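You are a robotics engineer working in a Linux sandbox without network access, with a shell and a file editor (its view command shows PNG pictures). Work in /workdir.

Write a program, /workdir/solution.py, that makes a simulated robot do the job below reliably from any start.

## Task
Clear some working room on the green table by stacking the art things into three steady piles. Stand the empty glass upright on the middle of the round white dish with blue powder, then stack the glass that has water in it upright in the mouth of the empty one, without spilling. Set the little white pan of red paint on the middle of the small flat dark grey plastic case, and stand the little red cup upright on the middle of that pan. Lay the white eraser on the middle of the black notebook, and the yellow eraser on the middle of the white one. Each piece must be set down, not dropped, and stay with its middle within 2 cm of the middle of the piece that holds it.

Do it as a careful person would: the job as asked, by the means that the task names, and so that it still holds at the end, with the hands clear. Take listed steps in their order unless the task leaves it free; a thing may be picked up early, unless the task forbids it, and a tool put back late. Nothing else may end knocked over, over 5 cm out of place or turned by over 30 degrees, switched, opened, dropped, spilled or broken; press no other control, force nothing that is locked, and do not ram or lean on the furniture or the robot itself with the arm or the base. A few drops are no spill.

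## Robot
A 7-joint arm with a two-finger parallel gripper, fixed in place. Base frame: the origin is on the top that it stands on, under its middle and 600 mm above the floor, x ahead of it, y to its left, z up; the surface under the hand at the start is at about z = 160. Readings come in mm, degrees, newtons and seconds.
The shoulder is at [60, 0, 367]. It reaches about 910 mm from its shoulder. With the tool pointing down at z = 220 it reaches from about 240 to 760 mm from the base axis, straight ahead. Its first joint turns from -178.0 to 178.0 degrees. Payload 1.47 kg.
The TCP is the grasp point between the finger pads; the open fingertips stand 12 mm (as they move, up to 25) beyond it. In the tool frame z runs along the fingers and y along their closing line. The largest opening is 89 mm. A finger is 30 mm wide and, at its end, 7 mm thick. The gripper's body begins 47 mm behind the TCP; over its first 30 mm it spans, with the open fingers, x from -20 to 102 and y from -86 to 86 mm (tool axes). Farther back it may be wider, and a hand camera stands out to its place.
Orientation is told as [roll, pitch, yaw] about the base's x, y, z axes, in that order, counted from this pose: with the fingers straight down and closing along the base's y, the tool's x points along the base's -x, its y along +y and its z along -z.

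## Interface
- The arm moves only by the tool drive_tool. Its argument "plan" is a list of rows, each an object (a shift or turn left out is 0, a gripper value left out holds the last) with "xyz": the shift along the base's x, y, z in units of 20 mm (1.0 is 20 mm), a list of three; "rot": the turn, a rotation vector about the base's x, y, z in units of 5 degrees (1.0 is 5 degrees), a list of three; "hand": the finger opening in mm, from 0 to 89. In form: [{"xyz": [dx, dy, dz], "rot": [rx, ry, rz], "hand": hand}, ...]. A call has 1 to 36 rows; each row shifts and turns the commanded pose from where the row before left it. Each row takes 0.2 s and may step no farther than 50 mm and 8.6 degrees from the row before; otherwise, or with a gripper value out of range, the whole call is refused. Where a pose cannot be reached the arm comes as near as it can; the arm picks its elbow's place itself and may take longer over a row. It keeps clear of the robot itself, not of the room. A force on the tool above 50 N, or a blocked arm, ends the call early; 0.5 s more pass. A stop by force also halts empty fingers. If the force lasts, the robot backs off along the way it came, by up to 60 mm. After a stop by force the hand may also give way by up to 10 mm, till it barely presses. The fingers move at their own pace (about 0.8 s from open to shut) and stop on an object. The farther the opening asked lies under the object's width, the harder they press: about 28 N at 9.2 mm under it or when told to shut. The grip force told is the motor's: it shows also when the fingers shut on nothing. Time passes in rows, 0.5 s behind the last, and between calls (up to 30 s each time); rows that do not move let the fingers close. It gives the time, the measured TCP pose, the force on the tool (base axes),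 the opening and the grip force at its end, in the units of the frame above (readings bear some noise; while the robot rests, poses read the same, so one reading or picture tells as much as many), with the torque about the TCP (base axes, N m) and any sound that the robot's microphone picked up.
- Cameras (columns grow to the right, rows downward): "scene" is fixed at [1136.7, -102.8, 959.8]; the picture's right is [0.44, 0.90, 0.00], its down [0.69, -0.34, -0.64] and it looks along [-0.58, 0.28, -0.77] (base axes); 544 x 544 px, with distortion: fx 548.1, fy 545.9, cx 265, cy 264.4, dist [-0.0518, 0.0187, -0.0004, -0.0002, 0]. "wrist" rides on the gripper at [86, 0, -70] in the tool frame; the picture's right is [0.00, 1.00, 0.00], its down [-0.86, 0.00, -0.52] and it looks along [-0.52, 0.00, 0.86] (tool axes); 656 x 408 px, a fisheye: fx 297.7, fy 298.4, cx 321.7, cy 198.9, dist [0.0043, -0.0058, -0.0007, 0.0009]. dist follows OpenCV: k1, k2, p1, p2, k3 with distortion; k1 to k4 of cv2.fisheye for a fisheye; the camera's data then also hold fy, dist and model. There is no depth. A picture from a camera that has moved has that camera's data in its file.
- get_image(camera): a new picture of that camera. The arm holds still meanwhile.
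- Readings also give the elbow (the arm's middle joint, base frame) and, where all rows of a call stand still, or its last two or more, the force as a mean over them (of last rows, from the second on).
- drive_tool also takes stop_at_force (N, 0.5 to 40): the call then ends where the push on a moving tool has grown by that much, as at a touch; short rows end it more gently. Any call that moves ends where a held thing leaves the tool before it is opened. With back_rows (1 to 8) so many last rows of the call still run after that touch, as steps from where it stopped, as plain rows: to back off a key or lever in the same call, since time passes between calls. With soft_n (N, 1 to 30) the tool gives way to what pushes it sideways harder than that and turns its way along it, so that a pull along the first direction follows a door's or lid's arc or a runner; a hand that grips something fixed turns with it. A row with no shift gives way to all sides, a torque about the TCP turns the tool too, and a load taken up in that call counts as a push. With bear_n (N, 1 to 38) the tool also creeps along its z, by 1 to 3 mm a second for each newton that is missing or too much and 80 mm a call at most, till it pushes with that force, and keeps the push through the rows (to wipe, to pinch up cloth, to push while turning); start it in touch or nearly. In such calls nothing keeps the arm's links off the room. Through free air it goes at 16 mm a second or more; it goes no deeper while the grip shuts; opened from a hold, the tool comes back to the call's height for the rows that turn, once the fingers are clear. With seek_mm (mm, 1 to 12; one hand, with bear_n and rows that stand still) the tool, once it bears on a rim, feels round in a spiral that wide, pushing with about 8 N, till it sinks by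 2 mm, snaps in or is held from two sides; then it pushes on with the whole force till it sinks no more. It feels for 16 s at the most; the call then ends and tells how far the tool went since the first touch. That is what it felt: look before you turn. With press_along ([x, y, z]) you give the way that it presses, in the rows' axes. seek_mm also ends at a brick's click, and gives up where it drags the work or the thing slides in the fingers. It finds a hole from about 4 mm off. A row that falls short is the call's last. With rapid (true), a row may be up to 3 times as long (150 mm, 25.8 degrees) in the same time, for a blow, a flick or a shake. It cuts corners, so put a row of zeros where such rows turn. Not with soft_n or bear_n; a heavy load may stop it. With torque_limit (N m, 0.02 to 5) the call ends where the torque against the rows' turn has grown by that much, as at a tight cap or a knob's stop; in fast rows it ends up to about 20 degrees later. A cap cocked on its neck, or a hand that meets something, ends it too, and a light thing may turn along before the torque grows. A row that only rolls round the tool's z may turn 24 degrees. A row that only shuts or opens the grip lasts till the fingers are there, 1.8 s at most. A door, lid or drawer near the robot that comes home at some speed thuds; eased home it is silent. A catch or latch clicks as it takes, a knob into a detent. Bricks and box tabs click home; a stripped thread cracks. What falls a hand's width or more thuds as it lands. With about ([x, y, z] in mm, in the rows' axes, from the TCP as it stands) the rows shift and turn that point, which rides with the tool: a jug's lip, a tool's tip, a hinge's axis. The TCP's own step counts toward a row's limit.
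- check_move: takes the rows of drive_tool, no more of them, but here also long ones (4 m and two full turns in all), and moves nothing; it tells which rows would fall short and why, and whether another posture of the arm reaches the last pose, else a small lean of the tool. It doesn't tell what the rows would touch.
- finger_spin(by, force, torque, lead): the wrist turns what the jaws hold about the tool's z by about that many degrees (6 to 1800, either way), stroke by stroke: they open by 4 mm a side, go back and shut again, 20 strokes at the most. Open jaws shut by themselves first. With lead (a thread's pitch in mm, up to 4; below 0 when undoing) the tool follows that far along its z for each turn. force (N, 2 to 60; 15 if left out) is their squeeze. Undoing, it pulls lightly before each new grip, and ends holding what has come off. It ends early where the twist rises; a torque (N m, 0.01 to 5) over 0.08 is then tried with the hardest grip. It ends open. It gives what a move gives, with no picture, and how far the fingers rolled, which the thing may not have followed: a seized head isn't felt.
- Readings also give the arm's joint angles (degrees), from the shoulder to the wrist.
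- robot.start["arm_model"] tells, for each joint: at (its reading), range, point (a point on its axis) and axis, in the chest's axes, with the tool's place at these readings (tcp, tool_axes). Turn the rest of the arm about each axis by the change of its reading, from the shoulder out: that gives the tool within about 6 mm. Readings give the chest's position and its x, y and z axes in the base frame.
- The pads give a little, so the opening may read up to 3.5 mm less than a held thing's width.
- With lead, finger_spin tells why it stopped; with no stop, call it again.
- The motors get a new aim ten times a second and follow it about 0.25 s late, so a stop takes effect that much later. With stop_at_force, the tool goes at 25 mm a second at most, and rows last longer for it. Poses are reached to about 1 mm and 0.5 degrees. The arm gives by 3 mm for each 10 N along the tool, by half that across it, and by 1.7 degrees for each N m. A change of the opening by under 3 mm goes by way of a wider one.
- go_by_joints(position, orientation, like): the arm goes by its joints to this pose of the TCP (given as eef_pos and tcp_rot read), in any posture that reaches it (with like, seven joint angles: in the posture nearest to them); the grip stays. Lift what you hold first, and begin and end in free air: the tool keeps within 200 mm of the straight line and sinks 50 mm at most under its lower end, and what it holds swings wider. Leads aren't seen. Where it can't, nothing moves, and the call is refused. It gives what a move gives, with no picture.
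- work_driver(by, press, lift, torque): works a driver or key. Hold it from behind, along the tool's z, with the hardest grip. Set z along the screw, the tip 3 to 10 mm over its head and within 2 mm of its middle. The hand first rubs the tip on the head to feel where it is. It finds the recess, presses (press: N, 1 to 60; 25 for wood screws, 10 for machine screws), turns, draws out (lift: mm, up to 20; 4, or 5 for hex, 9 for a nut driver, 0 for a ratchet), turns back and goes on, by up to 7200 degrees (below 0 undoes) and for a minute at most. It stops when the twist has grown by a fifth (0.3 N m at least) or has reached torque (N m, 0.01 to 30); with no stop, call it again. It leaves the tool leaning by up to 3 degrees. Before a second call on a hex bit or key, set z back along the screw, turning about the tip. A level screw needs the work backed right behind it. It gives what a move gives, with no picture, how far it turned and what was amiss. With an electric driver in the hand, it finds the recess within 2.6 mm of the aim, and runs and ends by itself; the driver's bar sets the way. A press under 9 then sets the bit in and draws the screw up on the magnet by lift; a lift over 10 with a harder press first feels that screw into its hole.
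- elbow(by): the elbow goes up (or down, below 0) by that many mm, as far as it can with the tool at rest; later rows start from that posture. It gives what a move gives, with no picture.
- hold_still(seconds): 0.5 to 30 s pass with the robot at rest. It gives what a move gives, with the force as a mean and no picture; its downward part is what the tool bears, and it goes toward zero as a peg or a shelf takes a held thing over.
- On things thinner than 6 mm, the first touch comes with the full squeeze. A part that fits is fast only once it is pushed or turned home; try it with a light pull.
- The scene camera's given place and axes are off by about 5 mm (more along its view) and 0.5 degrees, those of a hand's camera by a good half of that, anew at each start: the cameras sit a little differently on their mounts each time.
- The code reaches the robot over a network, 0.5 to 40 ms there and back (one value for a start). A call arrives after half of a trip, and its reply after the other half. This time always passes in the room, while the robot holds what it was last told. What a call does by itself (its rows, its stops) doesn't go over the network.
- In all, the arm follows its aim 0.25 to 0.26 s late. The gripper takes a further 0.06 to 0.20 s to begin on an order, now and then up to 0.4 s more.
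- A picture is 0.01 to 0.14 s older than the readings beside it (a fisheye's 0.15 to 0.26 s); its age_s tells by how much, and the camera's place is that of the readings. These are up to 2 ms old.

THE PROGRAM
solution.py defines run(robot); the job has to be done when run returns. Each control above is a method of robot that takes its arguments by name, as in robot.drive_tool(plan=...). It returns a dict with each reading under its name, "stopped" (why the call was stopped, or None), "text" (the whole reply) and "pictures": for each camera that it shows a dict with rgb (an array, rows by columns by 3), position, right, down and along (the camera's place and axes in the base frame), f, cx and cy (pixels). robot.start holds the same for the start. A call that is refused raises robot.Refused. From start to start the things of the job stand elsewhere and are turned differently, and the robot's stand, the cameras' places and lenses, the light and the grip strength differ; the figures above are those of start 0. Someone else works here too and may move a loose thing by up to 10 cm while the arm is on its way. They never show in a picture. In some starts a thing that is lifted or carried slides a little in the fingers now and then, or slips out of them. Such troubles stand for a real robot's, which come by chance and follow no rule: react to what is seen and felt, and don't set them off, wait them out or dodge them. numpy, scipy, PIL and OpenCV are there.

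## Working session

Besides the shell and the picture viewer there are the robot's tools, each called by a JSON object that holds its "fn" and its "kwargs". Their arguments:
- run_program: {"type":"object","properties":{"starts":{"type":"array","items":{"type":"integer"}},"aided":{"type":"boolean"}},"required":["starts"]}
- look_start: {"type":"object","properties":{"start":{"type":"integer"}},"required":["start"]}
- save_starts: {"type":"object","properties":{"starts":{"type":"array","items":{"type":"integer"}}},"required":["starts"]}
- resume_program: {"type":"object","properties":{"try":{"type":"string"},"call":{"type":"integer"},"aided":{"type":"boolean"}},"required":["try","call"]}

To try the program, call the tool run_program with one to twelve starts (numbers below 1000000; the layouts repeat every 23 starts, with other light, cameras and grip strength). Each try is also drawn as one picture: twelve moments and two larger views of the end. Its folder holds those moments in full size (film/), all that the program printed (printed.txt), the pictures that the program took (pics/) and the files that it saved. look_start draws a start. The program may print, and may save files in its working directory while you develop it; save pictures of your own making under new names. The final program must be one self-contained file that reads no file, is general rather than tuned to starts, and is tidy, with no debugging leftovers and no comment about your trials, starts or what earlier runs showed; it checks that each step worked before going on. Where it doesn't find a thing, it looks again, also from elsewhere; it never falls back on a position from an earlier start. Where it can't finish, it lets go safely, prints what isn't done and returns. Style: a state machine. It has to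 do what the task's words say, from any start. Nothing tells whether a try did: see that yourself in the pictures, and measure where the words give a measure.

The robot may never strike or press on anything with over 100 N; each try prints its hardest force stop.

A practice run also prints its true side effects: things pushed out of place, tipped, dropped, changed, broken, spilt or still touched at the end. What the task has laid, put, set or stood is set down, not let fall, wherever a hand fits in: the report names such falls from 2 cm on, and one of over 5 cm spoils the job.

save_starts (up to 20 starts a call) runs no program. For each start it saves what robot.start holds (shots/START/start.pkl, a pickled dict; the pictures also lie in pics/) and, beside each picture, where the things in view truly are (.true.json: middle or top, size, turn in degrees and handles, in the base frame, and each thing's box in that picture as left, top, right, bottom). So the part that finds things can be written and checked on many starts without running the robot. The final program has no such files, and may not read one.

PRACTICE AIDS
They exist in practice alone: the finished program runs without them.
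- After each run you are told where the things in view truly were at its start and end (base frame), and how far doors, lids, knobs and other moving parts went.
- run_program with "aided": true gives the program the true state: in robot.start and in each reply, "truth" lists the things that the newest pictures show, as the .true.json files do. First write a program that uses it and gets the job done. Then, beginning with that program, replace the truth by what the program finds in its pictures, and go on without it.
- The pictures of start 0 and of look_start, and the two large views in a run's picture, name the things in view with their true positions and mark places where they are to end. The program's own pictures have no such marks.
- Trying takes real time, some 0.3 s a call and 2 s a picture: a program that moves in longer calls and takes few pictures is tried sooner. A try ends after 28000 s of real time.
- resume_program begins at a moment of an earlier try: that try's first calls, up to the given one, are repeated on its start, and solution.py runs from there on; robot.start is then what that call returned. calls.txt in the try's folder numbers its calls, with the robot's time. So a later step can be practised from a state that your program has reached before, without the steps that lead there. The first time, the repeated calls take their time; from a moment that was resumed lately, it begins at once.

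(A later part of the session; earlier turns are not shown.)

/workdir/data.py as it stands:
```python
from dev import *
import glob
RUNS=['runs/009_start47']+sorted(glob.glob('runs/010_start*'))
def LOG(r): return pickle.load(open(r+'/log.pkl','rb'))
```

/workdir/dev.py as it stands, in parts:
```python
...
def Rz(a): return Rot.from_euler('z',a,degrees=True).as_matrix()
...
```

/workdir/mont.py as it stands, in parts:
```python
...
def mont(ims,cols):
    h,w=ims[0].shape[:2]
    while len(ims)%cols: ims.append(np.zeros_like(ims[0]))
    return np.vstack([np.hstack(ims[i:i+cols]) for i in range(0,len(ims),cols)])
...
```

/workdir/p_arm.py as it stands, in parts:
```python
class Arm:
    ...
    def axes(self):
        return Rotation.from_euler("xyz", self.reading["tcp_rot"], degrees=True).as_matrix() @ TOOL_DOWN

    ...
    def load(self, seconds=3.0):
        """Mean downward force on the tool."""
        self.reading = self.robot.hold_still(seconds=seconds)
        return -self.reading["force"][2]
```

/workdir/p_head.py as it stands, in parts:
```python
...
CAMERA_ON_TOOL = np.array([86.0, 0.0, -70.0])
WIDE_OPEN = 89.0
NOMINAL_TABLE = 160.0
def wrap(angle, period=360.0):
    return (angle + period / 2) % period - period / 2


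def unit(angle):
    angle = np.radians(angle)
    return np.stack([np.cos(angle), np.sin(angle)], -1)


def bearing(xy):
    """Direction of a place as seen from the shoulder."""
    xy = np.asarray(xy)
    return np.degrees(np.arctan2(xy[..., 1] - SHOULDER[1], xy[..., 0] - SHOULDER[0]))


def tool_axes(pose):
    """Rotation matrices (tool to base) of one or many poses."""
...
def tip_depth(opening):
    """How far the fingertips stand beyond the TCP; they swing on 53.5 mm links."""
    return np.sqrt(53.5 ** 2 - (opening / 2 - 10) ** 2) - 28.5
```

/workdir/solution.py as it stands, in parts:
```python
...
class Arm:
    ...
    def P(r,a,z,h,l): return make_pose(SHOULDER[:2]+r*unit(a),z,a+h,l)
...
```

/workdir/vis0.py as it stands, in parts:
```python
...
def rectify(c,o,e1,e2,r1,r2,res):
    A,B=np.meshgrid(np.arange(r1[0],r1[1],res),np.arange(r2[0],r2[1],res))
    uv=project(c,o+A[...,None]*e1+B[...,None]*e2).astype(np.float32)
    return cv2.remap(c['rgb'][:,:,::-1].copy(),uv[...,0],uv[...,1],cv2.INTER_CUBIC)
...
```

View /workdir/v/a.png

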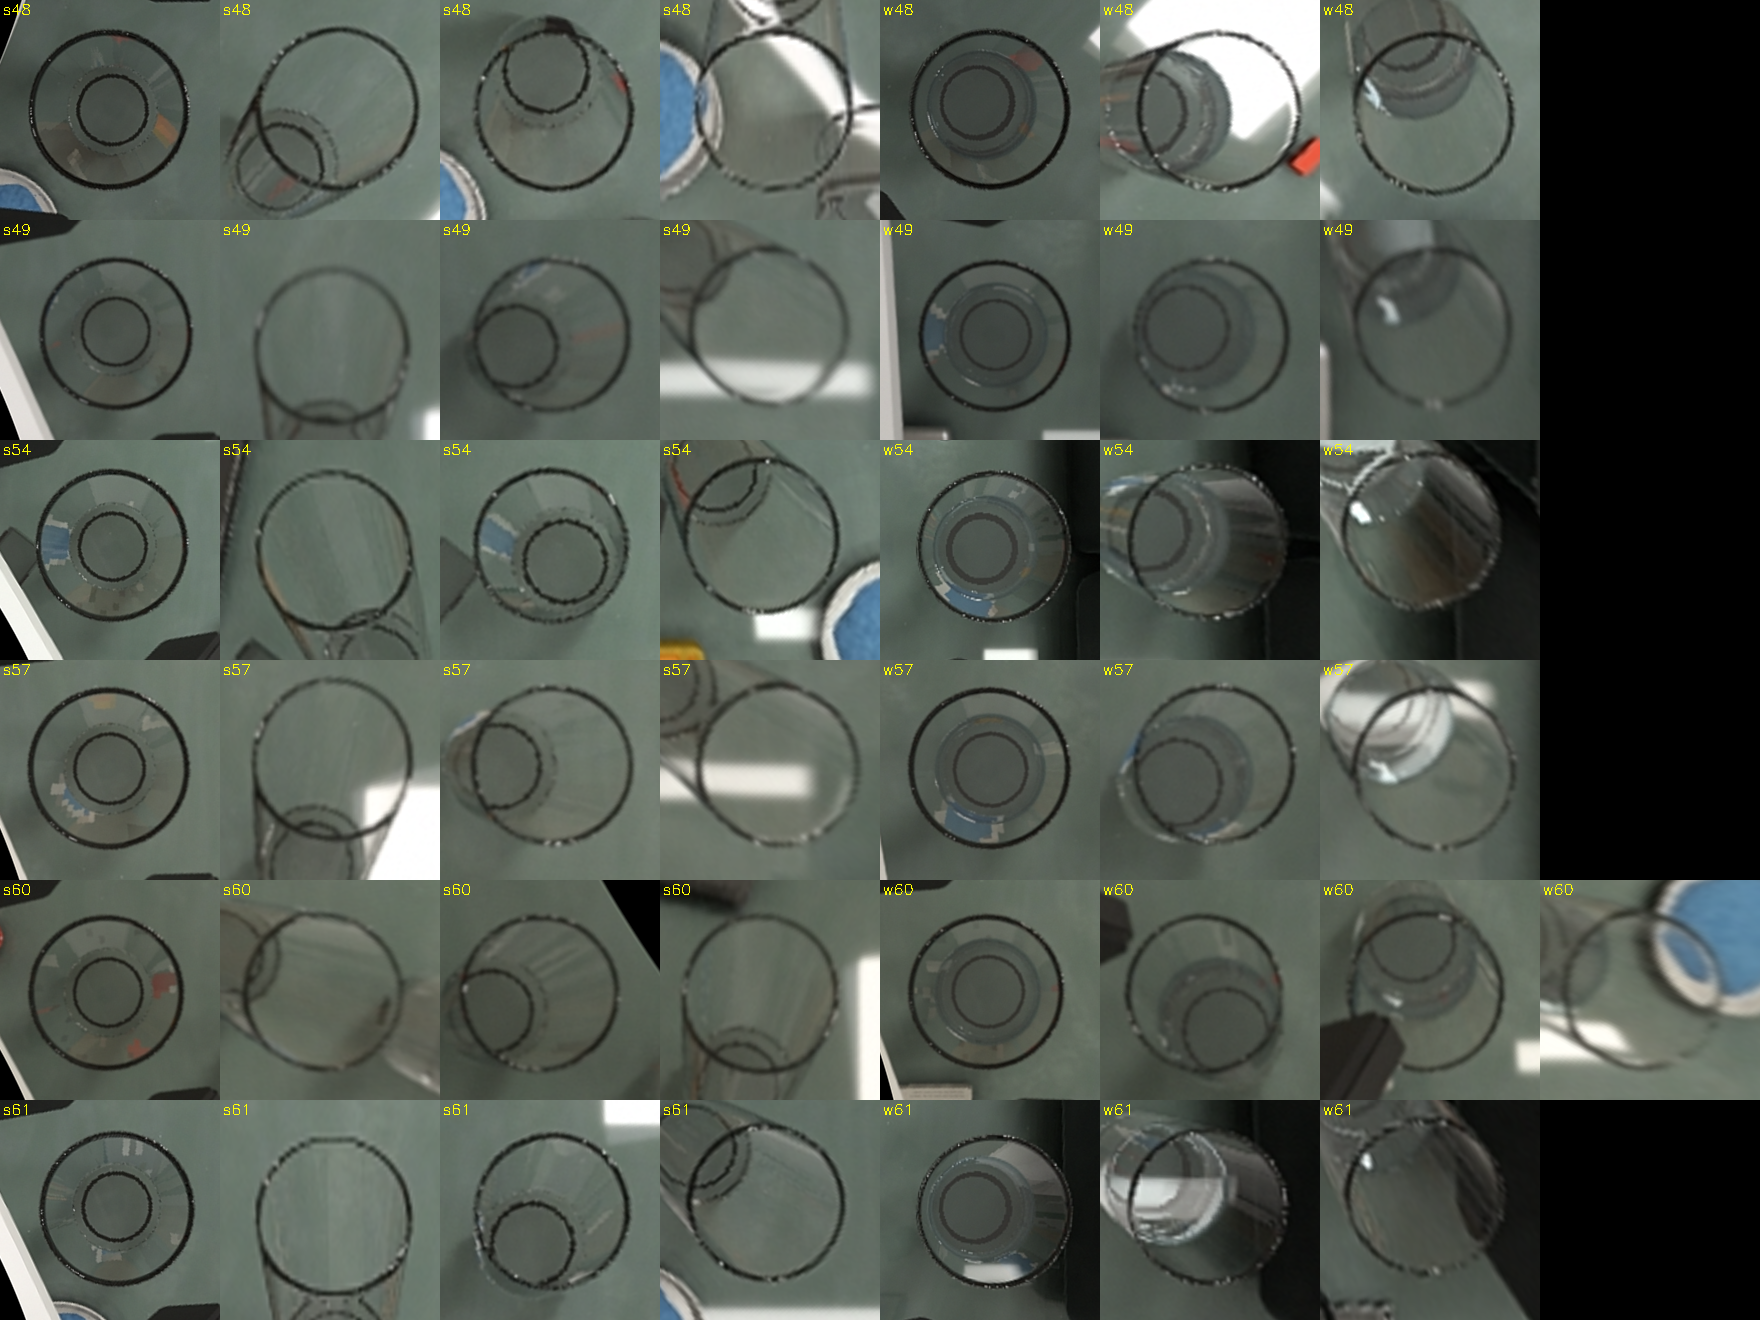

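```bash
cd /workdir && cat > p_eye.py <<'E'


def ramp(value, low, high):
    return np.clip((value - low) / (high - low), 0, 1)


def hand_boxes(opening):
    """The hand as boxes (x, y and z range in the tool's axes); the first six are the fingers."""
    gap, tip = opening / 2, tip_depth(opening)
    knuckle = np.interp(opening, [0, 35, 60, 89], [52, 67, 77, 86])
    finger = [((-15, 15), (gap, gap + 7), (tip - 11, tip)),
              ((-15, 15), (gap, gap + 13), (tip - 46, tip - 11)),
              ((-18, 18), (gap + 4, knuckle), (-110, tip - 44))]
    mirrored = [(x, (-y[1], -y[0]), z) for x, y, z in finger]
    return np.array(finger + mirrored + [
        ((-24, 24), (-52, 52), (-75, -47)), ((-37, 37), (-52, 52), (-160, -75)),
        ((-57, -33), (-17, 17), (-122, -82)), ((74, 112), (-16, 16), (-102, -66)),
        ((37, 80), (-10, 10), (-135, -90))], float)


def box_points(box, step):
    """Points on the surface of a box."""
    lines = [np.linspace(low, high, int(np.ceil((high - low) / step)) + 1) for low, high in box]
    points = np.stack(np.meshgrid(*lines), -1).reshape(-1, 3)
    return points[((points == box[:, 0]) | (points == box[:, 1])).any(1)]


def plane_points(centre, half, step, z):
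    line = np.arange(-round(half / step), round(half / step) + 1) * step
    x, y = np.meshgrid(centre[0] + line, centre[1] + line, indexing="ij")
    return np.dstack([x, y, np.full_like(x, z)])


class View:
    """A picture with its lens and place.

    Its colours are (brightness, redness, blueness), each a logarithm of a ratio to the table's
    own, which takes out the light and the colour cast.
    """

    def __init__(self, picture, opening=WIDE_OPEN, mount_error=np.zeros(3)):
        self.lens = {key: picture[key] for key in ("f", "fy", "cx", "cy", "dist", "model")}
        self.axes = np.array([picture["right"], picture["down"], picture["along"]], float)
        self.origin = np.array(picture["position"], float)
        red, green, blue = np.log(picture["rgb"].astype(np.float32) + 4).transpose(2, 0, 1)
        colours = np.dstack([green, red - green, blue - green])
        self.colours = colours - self._table_colour(colours)
        self.usable = np.ones(green.shape, np.uint8)
        if self.lens["model"] == "fisheye":
            self.tool_axes = self.axes.T @ CAMERA_AXES_ON_TOOL
            self.tool_place = self.origin - self.tool_axes @ CAMERA_ON_TOOL
            self.origin = self.origin + self.tool_axes @ mount_error
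            self._mask_hand(opening)

    @staticmethod
    def _table_colour(colours):
        smooth = cv2.blur(colours, (5, 5))[::3, ::3].reshape(-1, 3)
        colour = np.array([np.log(110), -0.12, -0.10])
        for reach in (0.07, 0.05, 0.04, 0.03):
            alike = (np.hypot(*(smooth[:, 1:] - colour[1:]).T) < reach) & (np.abs(smooth[:, 0] - colour[0]) < 0.5)
            if alike.sum() > 200:
                colour = np.median(smooth[alike], 0)
        return colour.astype(np.float32)

    def _mask_hand(self, opening):
        rows, columns = np.indices(self.usable.shape)
        self.usable[np.hypot(columns - self.lens["cx"], rows - self.lens["cy"]) > 1.07 * self.lens["f"]] = 0
        for box in hand_boxes(opening)[:7]:
            outline = self.project(self.from_tool(box_points(box + [-1.5, 1.5], 12)))
            cv2.fillConvexPoly(self.usable, cv2.convexHull(outline.round().astype(np.int32)), 0)

    def from_tool(self, points):
        return self.tool_place + points @ self.tool_axes.T

    def project(self, points):
        x, y, z = np.moveaxis((points - self.origin) @ self.axes.T, -1, 0)
        k = self.lens["dist"]
        if self.lens["model"] == "fisheye":
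            aside = np.hypot(x, y) + 1e-9
            angle = np.arctan2(aside, z)
            scale = np.minimum(angle, 1.5) * np.polyval([*k[3::-1], 1], np.minimum(angle, 1.5) ** 2) / aside
            u, v = x * scale, y * scale
        else:
            x, y = x / np.maximum(z, 1), y / np.maximum(z, 1)
            square = np.minimum(x * x + y * y, 1)
            scale = np.polyval([k[4], k[1], k[0], 1], square)
            u = x * scale + 2 * k[2] * x * y + k[3] * (square + 2 * x * x)
            v = y * scale + 2 * k[3] * x * y + k[2] * (square + 2 * y * y)
        return np.stack([self.lens["f"] * u + self.lens["cx"], self.lens["fy"] * v + self.lens["cy"]], -1)

    def sample(self, points):
        """Colours at a grid of points, and how well each is seen (0 to 1)."""
        pixels = self.project(points).astype(np.float32)
        colours = cv2.remap(self.colours, pixels, None, cv2.INTER_LINEAR, borderMode=cv2.BORDER_REPLICATE)
        ray = points - self.origin
        slant = np.hypot(ray[..., 0], ray[..., 1]) / np.abs(ray[..., 2])
        seen = cv2.remap(self.usable, pixels, None, cv2.INTER_NEAREST) * ramp(slant, 1.8, 1.0)
        return colours, seen.astype(np.float32)


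def looks_blue(light, redness, blueness, step):
    return ramp(blueness - redness, 0.3, 0.45) * ramp(light, -0.5, -0.3)


def looks_bright_red(light, redness, blueness, step):
    return ramp(redness, 0.4, 0.7) * ramp(light, -1.6, -1.2) * ramp(blueness, -0.35, -0.2)


def looks_deep_red(light, redness, blueness, step):
    return ramp(redness, 0.5, 0.8) * (0.4 + 0.6 * ramp(light, -0.8, -1.2))


def looks_yellow(light, redness, blueness, step):
    return ramp(blueness, -0.35, -0.6) * ramp(redness + blueness, 0.5, 0.1) * ramp(light, -0.9, -0.6)


def looks_white(light, redness, blueness, step):
    paper = ramp(light, 0.1, 0.35) * ramp(redness, 0.03, 0.08) * ramp(redness, 0.32, 0.24)
    return cv2.morphologyEx(paper, cv2.MORPH_CLOSE, np.ones((int(3 / step) * 2 + 1,) * 2))


def looks_black(light, redness, blueness, step):
    return ramp(redness, 0.06, 0.11) * ramp(redness, 0.32, 0.24) * ramp(light, 0.4, 0.2) * ramp(light, -1.5, -1.1)


def looks_smoky(light, redness, blueness, step):
    """A little darker than the table round it, and hardly of another colour."""
    levels = np.clip(100 * light + 128, 0, 255).astype(np.uint8)
    around = (cv2.medianBlur(levels, int(45 / step) * 2 + 1).astype(np.float32) - 128) / 100
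    tint = cv2.blur(np.hypot(redness - 0.05, blueness), (3, 3))
    return ramp(around - light, 0.06, 0.22) * ramp(around - light, 0.8, 0.6) * ramp(tint, 0.12, 0.07)


def looks_like_a_line(light, redness, blueness, step):
    """Thin and darker than what lies on both sides of it."""
    reach = cv2.getStructuringElement(cv2.MORPH_ELLIPSE, (int(round(3 / step)) * 2 + 1,) * 2)
    return ramp(cv2.morphologyEx(light, cv2.MORPH_BLACKHAT, reach), 0.05, 0.3)


@dataclass(frozen=True)
class Kind:
    """What a thing measures and how it is told from above."""
    name: str
    size: tuple
    looks: object
    outline: tuple
    level: float
    shape: str = "box"

    def template(self, yaw, step):
        """Weights that add up to 1 on the thing's outline and to -1 on a band round it."""
        length, width = np.array(self.outline) / 2
        band = max(5, 0.12 * width)
        grid = plane_points((0, 0), np.hypot(length, width) + band + 3, step, 0)[..., :2]
        along, across = np.abs(grid @ unit(yaw)), np.abs(grid @ unit(yaw + 90))
        if self.shape == "box":
            outside = np.maximum(along - length, across - width)
        else:
            outside = (np.hypot(along / length, across / width) - 1) * width
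        if self.shape == "ring":
            outside = np.abs(outside) - 1.5
        soft = max(step, 1.0)
        inner = ramp(outside, soft, -soft)
        outer = (1 - inner) * ramp(outside, band + soft, band - soft)
        inner = inner * (1 + ramp(outside, -2 * band, -band))
        return (inner / inner.sum() - outer / outer.sum()).astype(np.float32)


GLASS = Kind("glass", (79, 79, 92), looks_like_a_line, (75.8, 75.8), 92, "ring")
DISH = Kind("dish", (100, 100, 9), looks_blue, (73, 73), 8, "oval")
CASE = Kind("case", (54, 33, 12), looks_smoky, (54, 34), 6)
PAN = Kind("pan", (44, 32, 11), looks_bright_red, (39, 27), 10)
CUP = Kind("cup", (50, 39, 21), looks_deep_red, (48, 40), 17, "oval")
NOTEBOOK = Kind("notebook", (210, 155, 13), looks_black, (210, 153), 10)
WHITE = Kind("white eraser", (60, 24, 12), looks_white, (60, 25), 9)
YELLOW = Kind("yellow eraser", (45, 22, 11), looks_yellow, (45, 22), 8)


@dataclass
class Sighting:
    xy: np.ndarray
    yaw: float
    score: float


def evidence(views, kind, points, step):
    """From -1 to 1: how much the views agree that each point shows the kind's look."""
    total = weight = 0
    for view in views:
        colours, seen = view.sample(points)
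        total = total + seen * (2 * kind.looks(*np.ascontiguousarray(colours.transpose(2, 0, 1)), step) - 1)
        weight = weight + seen
    return (total / np.maximum(weight, 0.5)).astype(np.float32)


def match(views, kind, foot, centre, reach, step, yaws, count=1):
    """The places near the centre where the kind's template fits best."""
    margin = np.hypot(*kind.outline) / 2 + 30
    points = plane_points(centre, reach + margin, step, foot + kind.level)
    signs = evidence(views, kind, points, step)
    scores = np.stack([cv2.filter2D(signs, -1, kind.template(yaw, step)) for yaw in yaws]) / 2
    best = np.where(np.linalg.norm(points[..., :2] - centre, axis=-1) <= reach, scores.max(0), -1)
    found = []
    for _ in range(count):
        i, j = np.unravel_index(best.argmax(), best.shape)
        found.append(Sighting(points[i, j, :2], yaws[scores[:, i, j].argmax()], best[i, j]))
        best[np.linalg.norm(points[..., :2] - points[i, j, :2], axis=-1) < kind.size[1]] = -1
    return found


def search(views, kind, foot, centre, reach, count=1):
    """Sightings of a kind that stands at the height foot, the best first."""
    is_round = kind.outline[0] == kind.outline[1]
    large = kind.size[0] > 150
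    turn = 5.0 if large else 15.0
    rough = match(views, kind, foot, centre, reach, 4.0 if large else 1.5,
                  [0.0] if is_round else np.arange(0, 180, turn), count + 1)
    fine = [match(views, kind, foot, one.xy, 6 if large else 3, 1.0 if large else 0.5,
                  [0.0] if is_round else one.yaw + turn * np.linspace(-0.8, 0.8, 9))[0] for one in rough]
    return sorted(fine, key=lambda one: -one.score)[:count]
E
python - <<'E'
import re
s=open('/workdir/p_head.py').read()
if 'CAMERA_AXES_ON_TOOL' not in s:
    s=s.replace('WIDE_OPEN = 89.0','CAMERA_AXES_ON_TOOL = np.array([[0, 1, 0], [-0.8563, 0, -0.5165], [-0.5165, 0, 0.8563]])\nWIDE_OPEN = 89.0')
open('/workdir/p_head.py','w').write(s)
E
cat >> data.py <<'E'
def parts(*names):
    g={'__name__':'sol'}
    import types,sys
    m=types.ModuleType('sol'); sys.modules['sol']=m
    exec(compile(''.join(open(f'/workdir/p_{n}.py').read() for n in names),'sol','exec'),m.__dict__); return m
KN={'spare glass':'GLASS','water glass':'GLASS','chalk powder dish':'DISH','chalk case':'CASE','watercolour pan':'PAN','mixing cup':'CUP','notebook':'NOTEBOOK','sleeved eraser':'WHITE','soft art eraser':'YELLOW'}
E
cat > t.py <<'E'
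from data import *
S=parts('head','post','arm','eye')
for r in RUNS:
    L=LOG(r); t0=time.time()
    V=[S.View(c) for t,c,_,_ in L[2:8]]
    T={}
    for l in L[:8]: T.update({t['name']:t for t in l[3]})
    c=np.mean([T[n]['centre'][:2] for n in KN],0); o=[]
    for n,k in KN.items():
        if n=='water glass': continue
        K=getattr(S,k); f=S.search(V,K,160,c,480,3 if k=='GLASS' else 2)
        s=k[:4]
        for i,g in enumerate(f):
            e=min(np.linalg.norm(g.xy-T[m]['centre'][:2]) for m in KN if KN[m]==k)
            s+=f' {g.score:.2f}'+(f'({e:.0f})' if e<30 else '')
        o.append(s)
    print(r[-2:],' | '.join(o),f'{time.time()-t0:.0f}s')
E
python t.py
```

```text
47 GLAS 0.40(2) 0.38(2) 0.19 | DISH 0.52(1) 0.18 | CASE 0.66(1) 0.40 | PAN 0.82(1) 0.25 | CUP 0.79(2) 0.31 | NOTE 0.85(1) 0.28 | WHIT 0.77(1) 0.63 | YELL 0.83(2) 0.35(18) 13s
48 GLAS 0.44(2) 0.34(2) 0.13 | DISH 0.53(6) 0.20 | CASE 0.69(3) 0.38 | PAN 0.80(3) 0.25 | CUP 0.73(2) 0.28 | NOTE 0.88(5) 0.30 | WHIT 0.79(4) 0.60 | YELL 0.82(4) 0.35(17) 11s
49 GLAS 0.26(2) 0.21(2) 0.11 | DISH 0.51(3) 0.20 | CASE 0.72(3) 0.45 | PAN 0.77(4) 0.28 | CUP 0.70(4) 0.24 | NOTE 0.80(9) 0.34 | WHIT 0.74(3) 0.60 | YELL 0.76(5) 0.31(16) 13s
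54 GLAS 0.28(1) 0.17(5) 0.12 | DISH 0.49(12) 0.11 | CASE 0.55(4) 0.45 | PAN 0.70(4) 0.25 | CUP 0.69(4) 0.22 | NOTE 0.83(3) 0.33 | WHIT 0.72(5) 0.58 | YELL 0.69(5) 0.31(16) 13s
57 GLAS 0.38(3) 0.35(3) 0.12 | DISH 0.55(3) 0.20 | CASE 0.71(3) 0.49 | PAN 0.81(2) 0.27 | CUP 0.81(2) 0.31 | NOTE 0.89(1) 0.34 | WHIT 0.74(3) 0.62 | YELL 0.81(2) 0.34(20) 15s
60 GLAS 0.43(5) 0.31(3) 0.12 | DISH 0.65(6) 0.18 | CASE 0.72(4) 0.48 | PAN 0.84(4) 0.27 | CUP 0.78(5) 0.24 | NOTE 0.88(4) 0.30 | WHIT 0.69(3) 0.60 | YELL 0.85(5) 0.36(24) 15s
61 GLAS 0.29(2) 0.22(3) 0.14 | DISH 0.49(4) 0.18 | CASE 0.73(2) 0.42 | PAN 0.75(1) 0.25 | CUP 0.83(1) 0.26 | NOTE 0.85(4) 0.35 | WHIT 0.84(2) 0.62 | YELL 0.76(2) 0.31(17) 14s
63 GLAS 0.52(2) 0.14 0.10 | DISH 0.53(3) 0.19 | CASE 0.73(2) 0.40 | PAN 0.82(2) 0.25 | CUP 0.76(2) 0.34 | NOTE 0.90(5) 0.30 | WHIT 0.74(3) 0.61 | YELL 0.81(2) 0.34(21) 15s
66 GLAS 0.17(3) 0.13(3) 0.13 | DISH 0.55(4) 0.10 | CASE 0.56(4) 0.39 | PAN 0.66(3) 0.29 | CUP 0.65(3) 0.23 | NOTE 0.73(6) 0.37 | WHIT 0.55(2) 0.55 | YELL 0.70(5) 0.32(17) 13s
```

```bash
cd /workdir && cat > ba.py <<'E'
from data import *
from scipy.optimize import least_squares
from scipy import ndimage
S=parts('head','post','arm','eye')
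np.set_printoptions(precision=2)
res={}
for r in RUNS:
    L=LOG(r); obs=[]
    for t,c,rd,tr in L[1:]:
        v=S.View(c)
        for th in tr:
            n=th['name']
            if n not in('spare glass','water glass','watercolour pan'): continue
            K=getattr(S,KN[n]); P=np.r_[th['centre'][:2],160+K.level]
            ring=P+np.c_[S.unit(np.arange(0,360,10))*38*(1 if 'glass' in n else .5),np.zeros(36)]
            if v.sample(ring[None])[1].mean()<.85: continue
            g=S.search([v],K,160,P[:2],12)[0]
            if 'glass' in n:
                # radial profiles
                A=np.arange(0,360,6); rr=np.arange(31,45,.1)
                pts=np.dstack([g.xy[0]+np.cos(np.radians(A))[:,None]*rr,g.xy[1]+np.sin(np.radians(A))[:,None]*rr,np.full((60,len(rr)),252.)])
                col,seen=v.sample(pts); l=-ndimage.gaussian_filter1d(col[...,0],10,axis=1,order=2)*100
                k=l[:,20:-20].argmin(1)+20; s=-l[np.arange(60),k]
                for i in np.where((s>.08)&(seen.min(1)>.5))[0]: obs.append((v,pts[i,k[i]],n,P))
            elif g.score>.65:
                for _ in range(8): obs.append((v,np.r_[g.xy,P[2]],n,P))
    O=np.array([o[0].origin for o in obs]); R=np.array([o[0].tool_axes for o in obs]); D=np.array([o[1] for o in obs])-O
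    Dt=np.einsum('nij,ni->nj',R,D); P=np.array([o[3] for o in obs]); gl=np.array(['glass' in o[2] for o in obs])
    dist=np.linalg.norm(D,axis=1)
    def f(x):
        o=O+R@x[:3]; d=np.einsum('nij,nj->ni',R,Rot.from_rotvec(x[3:6],degrees=True).apply(Dt))
        q=o+d*((P[:,2]-o[:,2])/d[:,2])[:,None]; e=q[:,:2]-P[:,:2]
        return np.r_[(np.linalg.norm(e[gl],axis=1)-x[6])*200/dist[gl],(e[~gl]*200/dist[~gl,None]).ravel()]
    s=least_squares(f,[0,0,0,0,0,0,38],loss='soft_l1',f_scale=.4)
    print(r[-2:],len(obs),s.x,np.median(abs(s.fun)).round(2),np.median(abs(f(np.r_[np.zeros(6),38]))).round(2))
    res[r]=s.x
pickle.dump(res,open('ba.pkl','wb'))
E
python ba.py
```

```text
47 391 [ 4.61 -0.38 -1.66  0.05 -0.37  0.32 39.04] 0.27 0.99
48 518 [ 0.59 -0.31  2.5  -0.14 -0.62 -0.22 38.77] 0.32 0.95
49 293 [ 4.   -1.5  -5.44  0.16 -0.32  0.17 38.7 ] 0.27 1.16
54 433 [ 4.3   1.02 -4.25 -0.45 -0.46 -0.04 38.4 ] 0.38 1.61
57 410 [-1.54  1.16  2.56 -0.21 -0.19  0.1  38.62] 0.28 1.19
60 436 [ 2.85 -0.28 -1.07 -0.17  0.3   0.18 38.93] 0.3 1.75
61 397 [ 1.96 -1.32 -5.12 -0.26 -0.13 -0.1  38.64] 0.34 0.97
63 334 [-0.92 -1.58  1.66 -0.07 -0.16  0.   38.47] 0.45 0.74
66 154 [-2.54  2.58  4.44  0.01  0.05 -0.48 38.49] 0.21 1.67
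```

```bash
cd /workdir && cat > t.py <<'E'
from data import *
S=parts('head','post','arm','eye')
B=pickle.load(open('ba.pkl','rb'))
out=[]
for r in RUNS:
    L=LOG(r); x=B[r]; c=dict(L[3][1])
    c['rgb']=np.clip(np.percentile([l[1]['rgb'] for l in L[1:8]],60,axis=0)*1.6,0,255).astype(np.uint8)
    A=Rot.from_rotvec(x[3:6],degrees=True).apply(S.CAMERA_AXES_ON_TOOL)
    c.update(position=S.CAMERA_ON_TOOL+x[:3],right=A[0],down=A[1],along=A[2])
    row=[]
    for s in(1,-1):
        row.append(rectify(c,np.array([0,44.5*s,0]),np.array([1.,0,0]),np.array([0,0,1.]),(-25,25),(-30,20),.2))
    for s in(1,-1):
        row.append(rectify(c,np.array([14,0,0]),np.array([0,s,0.]),np.array([0,0,1.]),(35,85),(-30,20),.2))
    out.append(row)
out=np.array(out).astype(float)
m=out.mean(0).astype(np.uint8)
ims=[cv2.resize(m[i],None,fx=2,fy=2) for i in range(4)]
ims=[grid(im,(-25,25) if i<2 else (35,85),(-30,20),.1,5) for i,im in enumerate(ims)]
cv2.imwrite('v/a.png',np.hstack(ims))
E
python t.py
```

```text
(no output)
```

View /workdir/v/a.png

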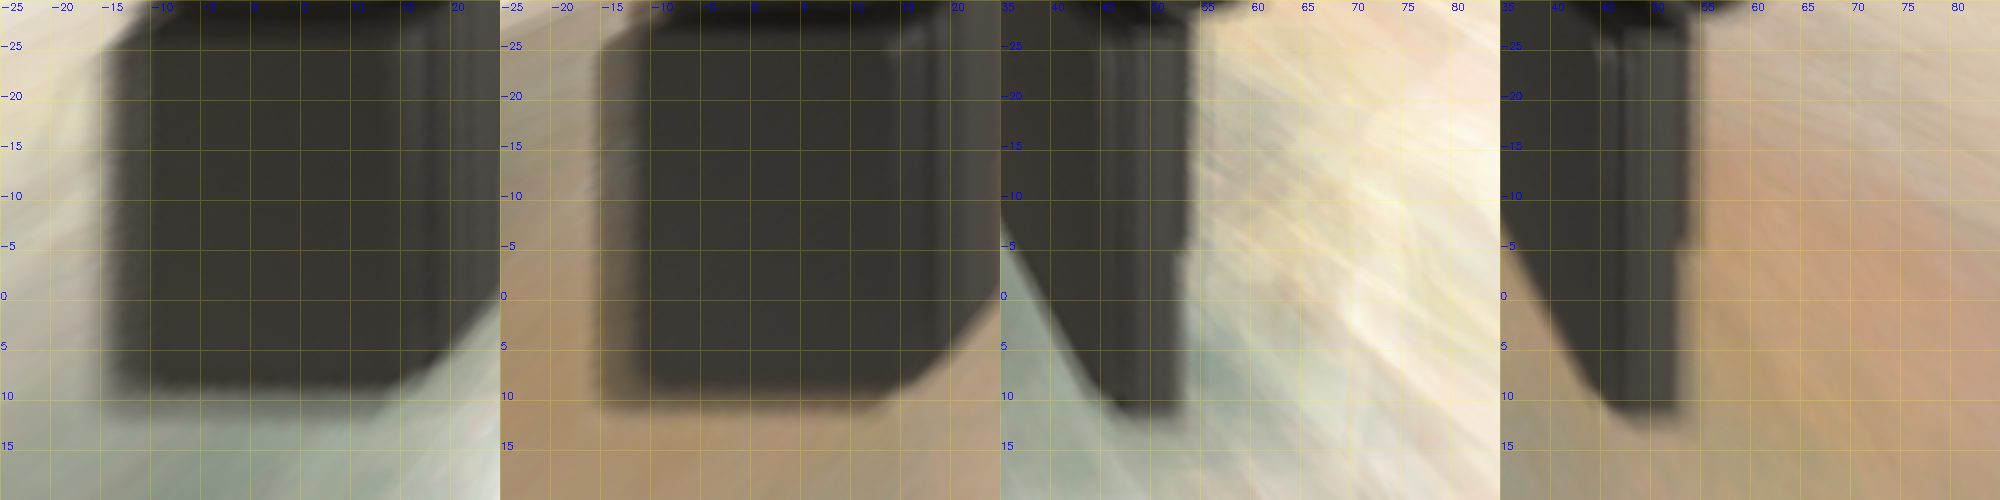

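```bash
cd /workdir && python - <<'E'
s=open('p_eye.py').read()
add='''def find_mount_error(pictures):
    """How far the hand's camera sits from its given place, from where the open fingers show."""
    edges = [((-14.3, 44.5, -20), (-14.3, 44.5, 6), (-2, 0, 0)), ((-11, 44.5, 10.3), (10, 44.5, 10.3), (0, 0, 1.5)),
             ((14, 48, 11.8), (14, 52, 11.8), (0, 0, 1)), ((14, 52.8, -3), (14, 52.8, 9), (0, 0.7, 0)),
             ((14, 53.8, -20), (14, 53.8, -7), (0, 0.7, 0))]
    pairs = np.concatenate([np.linspace(first, last, 8)[:, None] + np.outer([1, -1], outward)
                            for first, last, outward in edges])
    pairs = np.concatenate([pairs, pairs * [1, -1, 1]])
    views = [View(picture) for picture in pictures]
    light = np.mean([np.minimum(view.colours[..., 0], 0) for view in views], 0)
    error = np.zeros(3)
    for reach in ((6, 6, 14), (1, 1, 2.5)):
        shifts = np.stack(np.meshgrid(*[np.linspace(-r, r, 15) for r in reach]), -1).reshape(-1, 3)
        trials = error + shifts @ CAMERA_AXES_ON_TOOL
        pixels = views[0].project(views[0].from_tool(pairs - trials[:, None, None]))
        values = ndimage.map_coordinates(light, [pixels[..., 1], pixels[..., 0]], order=1)
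        error = trials[(values[..., 0] - values[..., 1]).mean(1).argmax()]
    return error


def looks_blue('''
s=s.replace('def looks_blue(',add,1)
open('p_eye.py','w').write(s)
E
cat > t.py <<'E'
from data import *
S=parts('head','post','arm','eye')
B=pickle.load(open('ba.pkl','rb')); np.set_printoptions(precision=2)
E=[];M={}
for r in RUNS:
    L=LOG(r); x=B[r]; t0=time.time()
    e=S.find_mount_error([l[1] for l in L[1:8]]); M[r]=e
    # BA error expressed as a shift at the TCP
    d=-S.CAMERA_ON_TOOL; eq=x[:3]+Rot.from_rotvec(x[3:6],degrees=True).apply(d)-d
    E.append((e-eq)@S.CAMERA_AXES_ON_TOOL.T)
    print(r[-2:],e,eq,E[-1],round(time.time()-t0,1))
print(np.mean(E,0),np.std(E,0)); pickle.dump(M,open('mount.pkl','wb'))
E
python t.py
```

```text
47 [ 3.65 -1.57 -1.63] [ 4.15 -0.92 -2.22] [-0.65  0.12  0.76] 0.9
48 [-1.89 -0.86  2.03] [-0.16  0.2   1.57] [-1.05  1.24  1.29] 0.7
49 [ 2.61 -2.   -4.6 ] [ 3.61 -1.96 -5.92] [-0.04  0.17  1.65] 0.6
54 [ 3.1   2.57 -5.14] [ 3.74  1.63 -4.95] [0.94 0.65 0.17] 0.8
57 [-3.53  2.    2.54] [-1.77  1.27  2.28] [0.73 1.38 1.14] 0.6
60 [2.74 0.57 0.15] [ 3.22 -0.36 -0.62] [0.93 0.   0.91] 0.6
61 [ 1.52 -1.29 -4.17] [ 1.8  -0.85 -5.33] [-0.44 -0.35  1.13] 0.7
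63 [-0.73 -1.71  2.31] [-1.12 -1.5   1.42] [-0.22 -0.8   0.56] 0.6
66 [-1.88  3.43  3.95] [-2.48  3.3   4.51] [ 0.13 -0.22 -0.78] 0.7
[0.04 0.24 0.76] [0.67 0.68 0.68]
```

```bash
cd /workdir && python - <<'E'
s=open('p_eye.py').read()
a=s.index('    edges = [((-14.3'); b=s.index('    pairs = np.concatenate([np.lins')
s=s[:a]+'''    edges = [((-13.7, 44.5, -20), (-13.7, 44.5, 6), (-2, 0, 0)), ((-10, 44.5, 9.8), (10, 44.5, 9.8), (0, 0, 1.5)),
             ((14.6, 48, 11.3), (14.6, 52, 11.3), (0, 0, 1)), ((14.6, 52.8, -3), (14.6, 52.8, 9), (0, 0.7, 0)),
             ((14.6, 53.8, -20), (14.6, 53.8, -7), (0, 0.7, 0))]
'''+s[b:]
s=s.replace('(75.8, 75.8)','(77, 77)').replace('(73, 73)','(78, 78)')
open('p_eye.py','w').write(s)
E
python t.py | tail -1
cat > ts.py <<'E'
from data import *
import sys
S=parts('head','post','arm','eye'); M=pickle.load(open('mount.pkl','rb'))
kinds=sys.argv[1:] 
for r in RUNS:
    L=LOG(r); t0=time.time()
    V=[S.View(c,89,M[r]) for t,c,_,_ in L[2:8]]
    T={}
    for l in L[:8]: T.update({t['name']:t for t in l[3]})
    c=np.mean([T[n]['centre'][:2] for n in KN],0); o=[]
    for n,k in KN.items():
        if n=='water glass' or (kinds and k not in kinds): continue
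        K=getattr(S,k); f=S.search(V,K,160,c,480,3 if k=='GLASS' else 2)
        s=k[:4]
        for i,g in enumerate(f):
            e=min(np.linalg.norm(g.xy-T[m]['centre'][:2]) for m in KN if KN[m]==k)
            s+=f' {g.score:.2f}'+(f'({e:.0f})' if e<30 else f'@{g.xy[0]:.0f},{g.xy[1]:.0f}' if kinds else '')
        o.append(s)
    print(r[-2:],' | '.join(o),f'{time.time()-t0:.0f}s')
E
python ts.py GLASS DISH CASE WHITE
```

```text
[ 0.04 -0.01  0.02] [0.67 0.66 0.7 ]
47 GLAS 0.54(2) 0.48(2) 0.14@1055,135 | DISH 0.76(3) 0.17@378,-161 | CASE 0.65(3) 0.38@479,-65 | WHIT 0.74(4) 0.64@483,-17 7s
48 GLAS 0.53(3) 0.48(2) 0.13@848,-654 | DISH 0.71(5) 0.21@183,-342 | CASE 0.68(5) 0.38@338,-358 | WHIT 0.82(4) 0.59@383,-298 6s
49 GLAS 0.46(1) 0.36(3) 0.10@1054,203 | DISH 0.78(2) 0.16@372,-171 | CASE 0.75(2) 0.46@482,-16 | WHIT 0.83(3) 0.63@483,32 6s
54 GLAS 0.51(2) 0.30(2) 0.11@1053,156 | DISH 0.73(4) 0.13@374,-139 | CASE 0.66(3) 0.42@489,-14 | WHIT 0.80(3) 0.63@482,35 6s
57 GLAS 0.51(1) 0.50(0) 0.13@1051,182 | DISH 0.76(2) 0.20@388,-152 | CASE 0.76(1) 0.50@429,-13 | WHIT 0.82(0) 0.62@480,57 5s
60 GLAS 0.48(1) 0.37(1) 0.12@1038,161 | DISH 0.77(2) 0.17@386,-132 | CASE 0.70(1) 0.41@494,-18 | WHIT 0.68(1) 0.61@480,56 6s
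61 GLAS 0.61(2) 0.37(3) 0.11@328,-154 | DISH 0.75(3) 0.16@373,-184 | CASE 0.73(3) 0.40@472,-11 | WHIT 0.85(3) 0.64@481,60 6s
63 GLAS 0.66(2) 0.12@1053,101 0.10@1028,24 | DISH 0.77(1) 0.18@167,342 | CASE 0.72(2) 0.41@429,-60 | WHIT 0.78(3) 0.64@481,-17 7s
66 GLAS 0.24(2) 0.24(1) 0.13@1016,-3 | DISH 0.72(1) 0.10@372,-163 | CASE 0.66(1) 0.43@479,-15 | WHIT 0.70(0) 0.59@480,33 8s
```

```bash
cd /workdir && python - <<'E'
s=open('p_eye.py').read()
s=s.replace('''        total = total + seen * (2 * kind.looks(*np.ascontiguousarray(colours.transpose(2, 0, 1)), step) - 1)
''','''        channels = np.ascontiguousarray(colours.transpose(2, 0, 1))
        alike = kind.looks(*channels, step)
        against = 1 if kind.shape == "ring" else 0.4 + 0.6 * looks_green(*channels, step)
        total = total + seen * (alike - (1 - alike) * against)
''')
s=s.replace('def looks_blue(','''def looks_green(light, redness, blueness, step):
    return ramp(cv2.blur(np.hypot(redness, blueness), (3, 3)), 0.1, 0.06) * ramp(np.abs(light + 0.1), 0.7, 0.5)


def looks_blue(''',1)
open('p_eye.py','w').write(s)
E
cat > tc.py <<'E'
from data import *
import sys
S=parts('head','post','arm','eye'); M=pickle.load(open('mount.pkl','rb'))
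for n,k in KN.items():
    if sys.argv[1:] and k not in sys.argv[1:]: continue
    o=[]
    for r in RUNS:
        for t,c,_,tr in LOG(r):
            if t!=n: continue
            v=S.View(c,89,M[r]); th=[x for x in tr if x['name']==n][0]; P=np.array(th['centre'][:2])
            f=S.search([v],getattr(S,k),160,P,130,2)
            d=(f[0].xy-P)@Rz(S.bearing(P))[:2,:2]
            o.append(f"{f[0].score:.2f}/{f[1].score:.2f}({d[0]:.1f},{d[1]:.1f},{S.wrap(f[0].yaw-th['yaw']-(90 if k=='NOTEBOOK' else 0),180) if k not in('GLASS','DISH') else 0:.0f})")
    print(k[:4],' '.join(o))
E
python ts.py CASE WHITE PAN CUP YELLOW NOTEBOOK & python tc.py > o.txt; wait; cat o.txt
```

```text
47 CASE 0.66(3) 0.32@486,170 | PAN 0.61(3) 0.30@987,302 | CUP 0.62(2) 0.37@471,102 | NOTE 0.79(5) 0.27@272,-56 | WHIT 0.69(4) 0.47@483,-17 | YELL 0.71(2) 0.29(17) 16s
48 CASE 0.66(5) 0.27@337,-360 | PAN 0.61(5) 0.30@947,-445 | CUP 0.60(2) 0.34@447,-173 | NOTE 0.84(5) 0.31@172,-212 | WHIT 0.75(4) 0.46@366,-316 | YELL 0.71(4) 0.30(20) 15s
49 CASE 0.75(2) 0.32@482,-16 | PAN 0.63(2) 0.33@989,349 | CUP 0.61(1) 0.35@422,175 | NOTE 0.85(5) 0.41@300,-32 | WHIT 0.75(3) 0.46@483,32 | YELL 0.69(3) 0.28(22) 14s
54 CASE 0.66(3) 0.33@501,168 | PAN 0.61(3) 0.30@985,354 | CUP 0.62(2) 0.34@465,263 | NOTE 0.79(1) 0.40@300,-26 | WHIT 0.75(3) 0.48@482,35 | YELL 0.72(3) 0.30(19) 14s
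57 CASE 0.77(1) 0.38@429,-12 | PAN 0.61(0) 0.30@984,354 | CUP 0.64(1) 0.34@388,237 | NOTE 0.88(4) 0.33@271,-53 | WHIT 0.77(0) 0.44@480,30 | YELL 0.71(1) 0.32(18) 14s
60 CASE 0.71(1) 0.31@494,-18 | PAN 0.62(1) 0.32@988,351 | CUP 0.59(2) 0.33@446,202 | NOTE 0.85(1) 0.31@474,-7 | WHIT 0.62(1) 0.44@481,29 | YELL 0.67(1) 0.30(19) 14s
61 CASE 0.72(3) 0.29@449,285 | PAN 0.61(3) 0.29@985,348 | CUP 0.66(2) 0.32@465,292 | NOTE 0.80(4) 0.42@299,-49 | WHIT 0.80(3) 0.46@481,34 | YELL 0.75(3) 0.31(20) 14s
63 CASE 0.73(2) 0.32@538,142 | PAN 0.61(2) 0.31@986,297 | CUP 0.62(2) 0.39@408,165 | NOTE 0.86(4) 0.31@475,-56 | WHIT 0.74(3) 0.48@482,-19 | YELL 0.65(3) 0.30(21) 14s
66 CASE 0.66(1) 0.31@480,-15 | PAN 0.57(1) 0.33@986,346 | CUP 0.56(0) 0.30@607,269 | NOTE 0.70(1) 0.35@298,-45 | WHIT 0.65(0) 0.45@481,31 | YELL 0.65(2) 0.29(21) 15s
GLAS 0.65/0.08(0.0,0.0,0) 0.62/0.08(-0.4,0.9,0) 0.61/0.05(-0.4,-0.9,0) 0.63/0.17(-0.3,-0.4,0) 0.64/0.06(-0.9,-0.7,0) 0.66/0.07(-0.9,-0.6,0) 0.62/0.05(0.9,0.7,0) 0.66/0.22(1.1,0.0,0) 0.69/0.16(-0.3,-0.4,0)
GLAS 0.64/0.11(-0.5,0.1,0) 0.75/0.10(-0.5,0.9,0) 0.60/0.09(-0.1,-1.0,0) 0.66/0.12(-0.0,-0.5,0) 0.65/0.13(-0.7,-0.9,0) 0.65/0.27(-0.6,-0.3,0) 0.64/0.08(0.4,1.0,0) 0.62/0.09(0.9,0.7,0) 0.65/0.10(0.0,-0.5,0)
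DISH 0.53/0.21(1.0,-0.2,0) 0.53/0.19(1.4,1.5,0) 0.55/0.21(1.3,-0.9,0) 0.54/0.21(1.1,0.1,0) 0.54/0.19(-0.9,-0.7,0) 0.55/0.21(-0.8,-0.8,0) 0.53/0.21(0.8,0.8,0) 0.53/0.20(1.3,0.6,0) 0.55/0.19(0.6,0.3,0)
CASE 0.80/0.29(-0.5,0.1,0) 0.72/0.29(-0.1,2.9,-1) 0.71/0.37(0.7,2.4,0) 0.77/0.30(-0.7,-0.2,0) 0.72/0.41(0.8,-1.6,0) 0.80/0.42(-1.1,-0.2,1) 0.64/0.28(-27.9,-14.3,8) 0.80/0.29(0.2,0.5,0) 0.79/0.30(-0.4,0.3,0)
PAN 0.61/0.23(0.2,1.0,1) 0.61/0.21(0.0,1.1,-1) 0.62/0.37(0.4,-0.2,0) 0.60/0.25(0.0,-1.8,0) 0.58/0.26(-0.8,-1.9,0) 0.62/0.18(-0.2,-0.4,1) 0.60/0.25(0.9,1.2,0) 0.59/0.25(0.5,-0.2,-1) 0.64/0.29(0.9,-0.4,0)
CUP 0.68/0.33(-0.1,-1.6,-2) 0.72/0.18(-2.2,1.3,-6) 0.73/0.35(-1.3,-0.9,1) 0.74/0.48(-1.4,-2.1,0) 0.70/0.33(-1.5,-1.1,4) 0.72/0.43(-1.5,0.5,-4) 0.66/0.20(1.4,2.2,-2) 0.75/0.20(-0.1,-0.5,-2) 0.68/0.33(-0.9,0.3,0)
NOTE 0.68/0.00(3.5,0.7,1) 0.66/0.00(-0.0,4.0,0) 0.74/0.00(0.6,-3.6,0) 0.66/0.00(-2.4,-3.4,0) 0.69/0.00(-2.1,-3.5,0) 0.85/0.00(0.7,0.7,0) 0.74/0.00(3.6,0.6,0) 0.75/0.00(2.2,-2.0,0) 0.78/0.00(-1.4,1.5,0)
WHIT 0.82/0.45(0.7,0.3,0) 0.86/0.45(1.5,1.5,0) 0.82/0.42(1.1,-1.4,0) 0.85/0.45(1.9,-0.6,0) 0.82/0.45(-0.2,-0.5,0) 0.78/0.42(-0.6,-0.4,0) 0.83/0.45(0.8,0.7,0) 0.86/0.45(1.6,-0.1,0) 0.84/0.44(0.5,-0.1,0)
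YELL 0.73/0.38(1.1,0.3,0) 0.83/0.39(1.0,0.2,0) 0.74/0.35(0.3,-0.6,0) 0.83/0.36(1.9,-0.7,0) 0.81/0.35(0.4,-0.6,0) 0.73/0.35(0.5,-1.7,0) 0.81/0.37(2.6,-0.6,0) 0.74/0.37(2.3,-2.0,0) 0.74/0.34(2.2,-1.3,0)
```

```bash
cd /workdir && cat > t.py <<'E'
from data import *
out=[]
for r,n in [(RUNS[0],'soft art eraser'),(RUNS[2],'soft art eraser'),(RUNS[2],'watercolour pan'),(RUNS[4],'mixing cup'),(RUNS[1],'chalk case'),(RUNS[8],'sleeved eraser')]:
    for t,c,_,tr in LOG(r):
        if t==n:
            im=c['rgb'][20:330,130:530,::-1]; out.append(cv2.resize(np.clip(im*1.4,0,255).astype(np.uint8),None,fx=1.6,fy=1.6,interpolation=cv2.INTER_CUBIC))
            print(r[-2:],[(x['name'][-8:],x['centre'],x.get('yaw')) for x in tr if x['name']==n or 'plug' in x['name']],[x['corners'] for x in tr if 'sharpener cord' in x['name']])
cv2.imwrite('v/a.png',mont(out,3))
E
python t.py
```

```text
47 [('t eraser', [404.0, 54.0, 167.0], 180.0), ('ner plug', [450.0, -5.0, 175.0], 180.0)] [[[657.0, -30.0, 172.0], [657.0, -30.0, 172.0], [449.0, 55.0, 167.0], [450.0, 25.0, 186.0]]]
49 [('t eraser', [421.0, 109.0, 166.0], 180.0), ('ner plug', [450.0, 45.0, 175.0], -180.0)] [[[657.0, 20.0, 172.0], [657.0, 20.0, 172.0], [449.0, 105.0, 167.0], [450.0, 75.0, 186.0]]]
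49 [('lour pan', [421.0, 175.0, 166.0], -66.0), ('ner plug', [450.0, 45.0, 175.0], -180.0)] [[[657.0, 20.0, 172.0], [657.0, 20.0, 172.0], [449.0, 105.0, 167.0], [450.0, 75.0, 186.0]]]
57 [('xing cup', [404.0, 128.0, 170.0], -154.0), ('ner plug', [450.0, 45.0, 175.0], 180.0)] [[[657.0, 20.0, 172.0], [657.0, 20.0, 172.0], [449.0, 105.0, 167.0], [450.0, 75.0, 186.0]]]
48 [('alk case', [485.0, -269.0, 165.0], 40.0), ('ner plug', [350.0, -286.0, 175.0], 135.0)] [[[479.0, -450.0, 172.0], [479.0, -450.0, 172.0], [391.0, -243.0, 167.0], [371.0, -265.0, 186.0]]]
66 [('d eraser', [754.0, 149.0, 166.0], 180.0), ('ner plug', [450.0, 45.0, 175.0], 180.0)] [[[657.0, 20.0, 172.0], [657.0, 20.0, 172.0], [449.0, 105.0, 167.0], [450.0, 75.0, 186.0]]]
```

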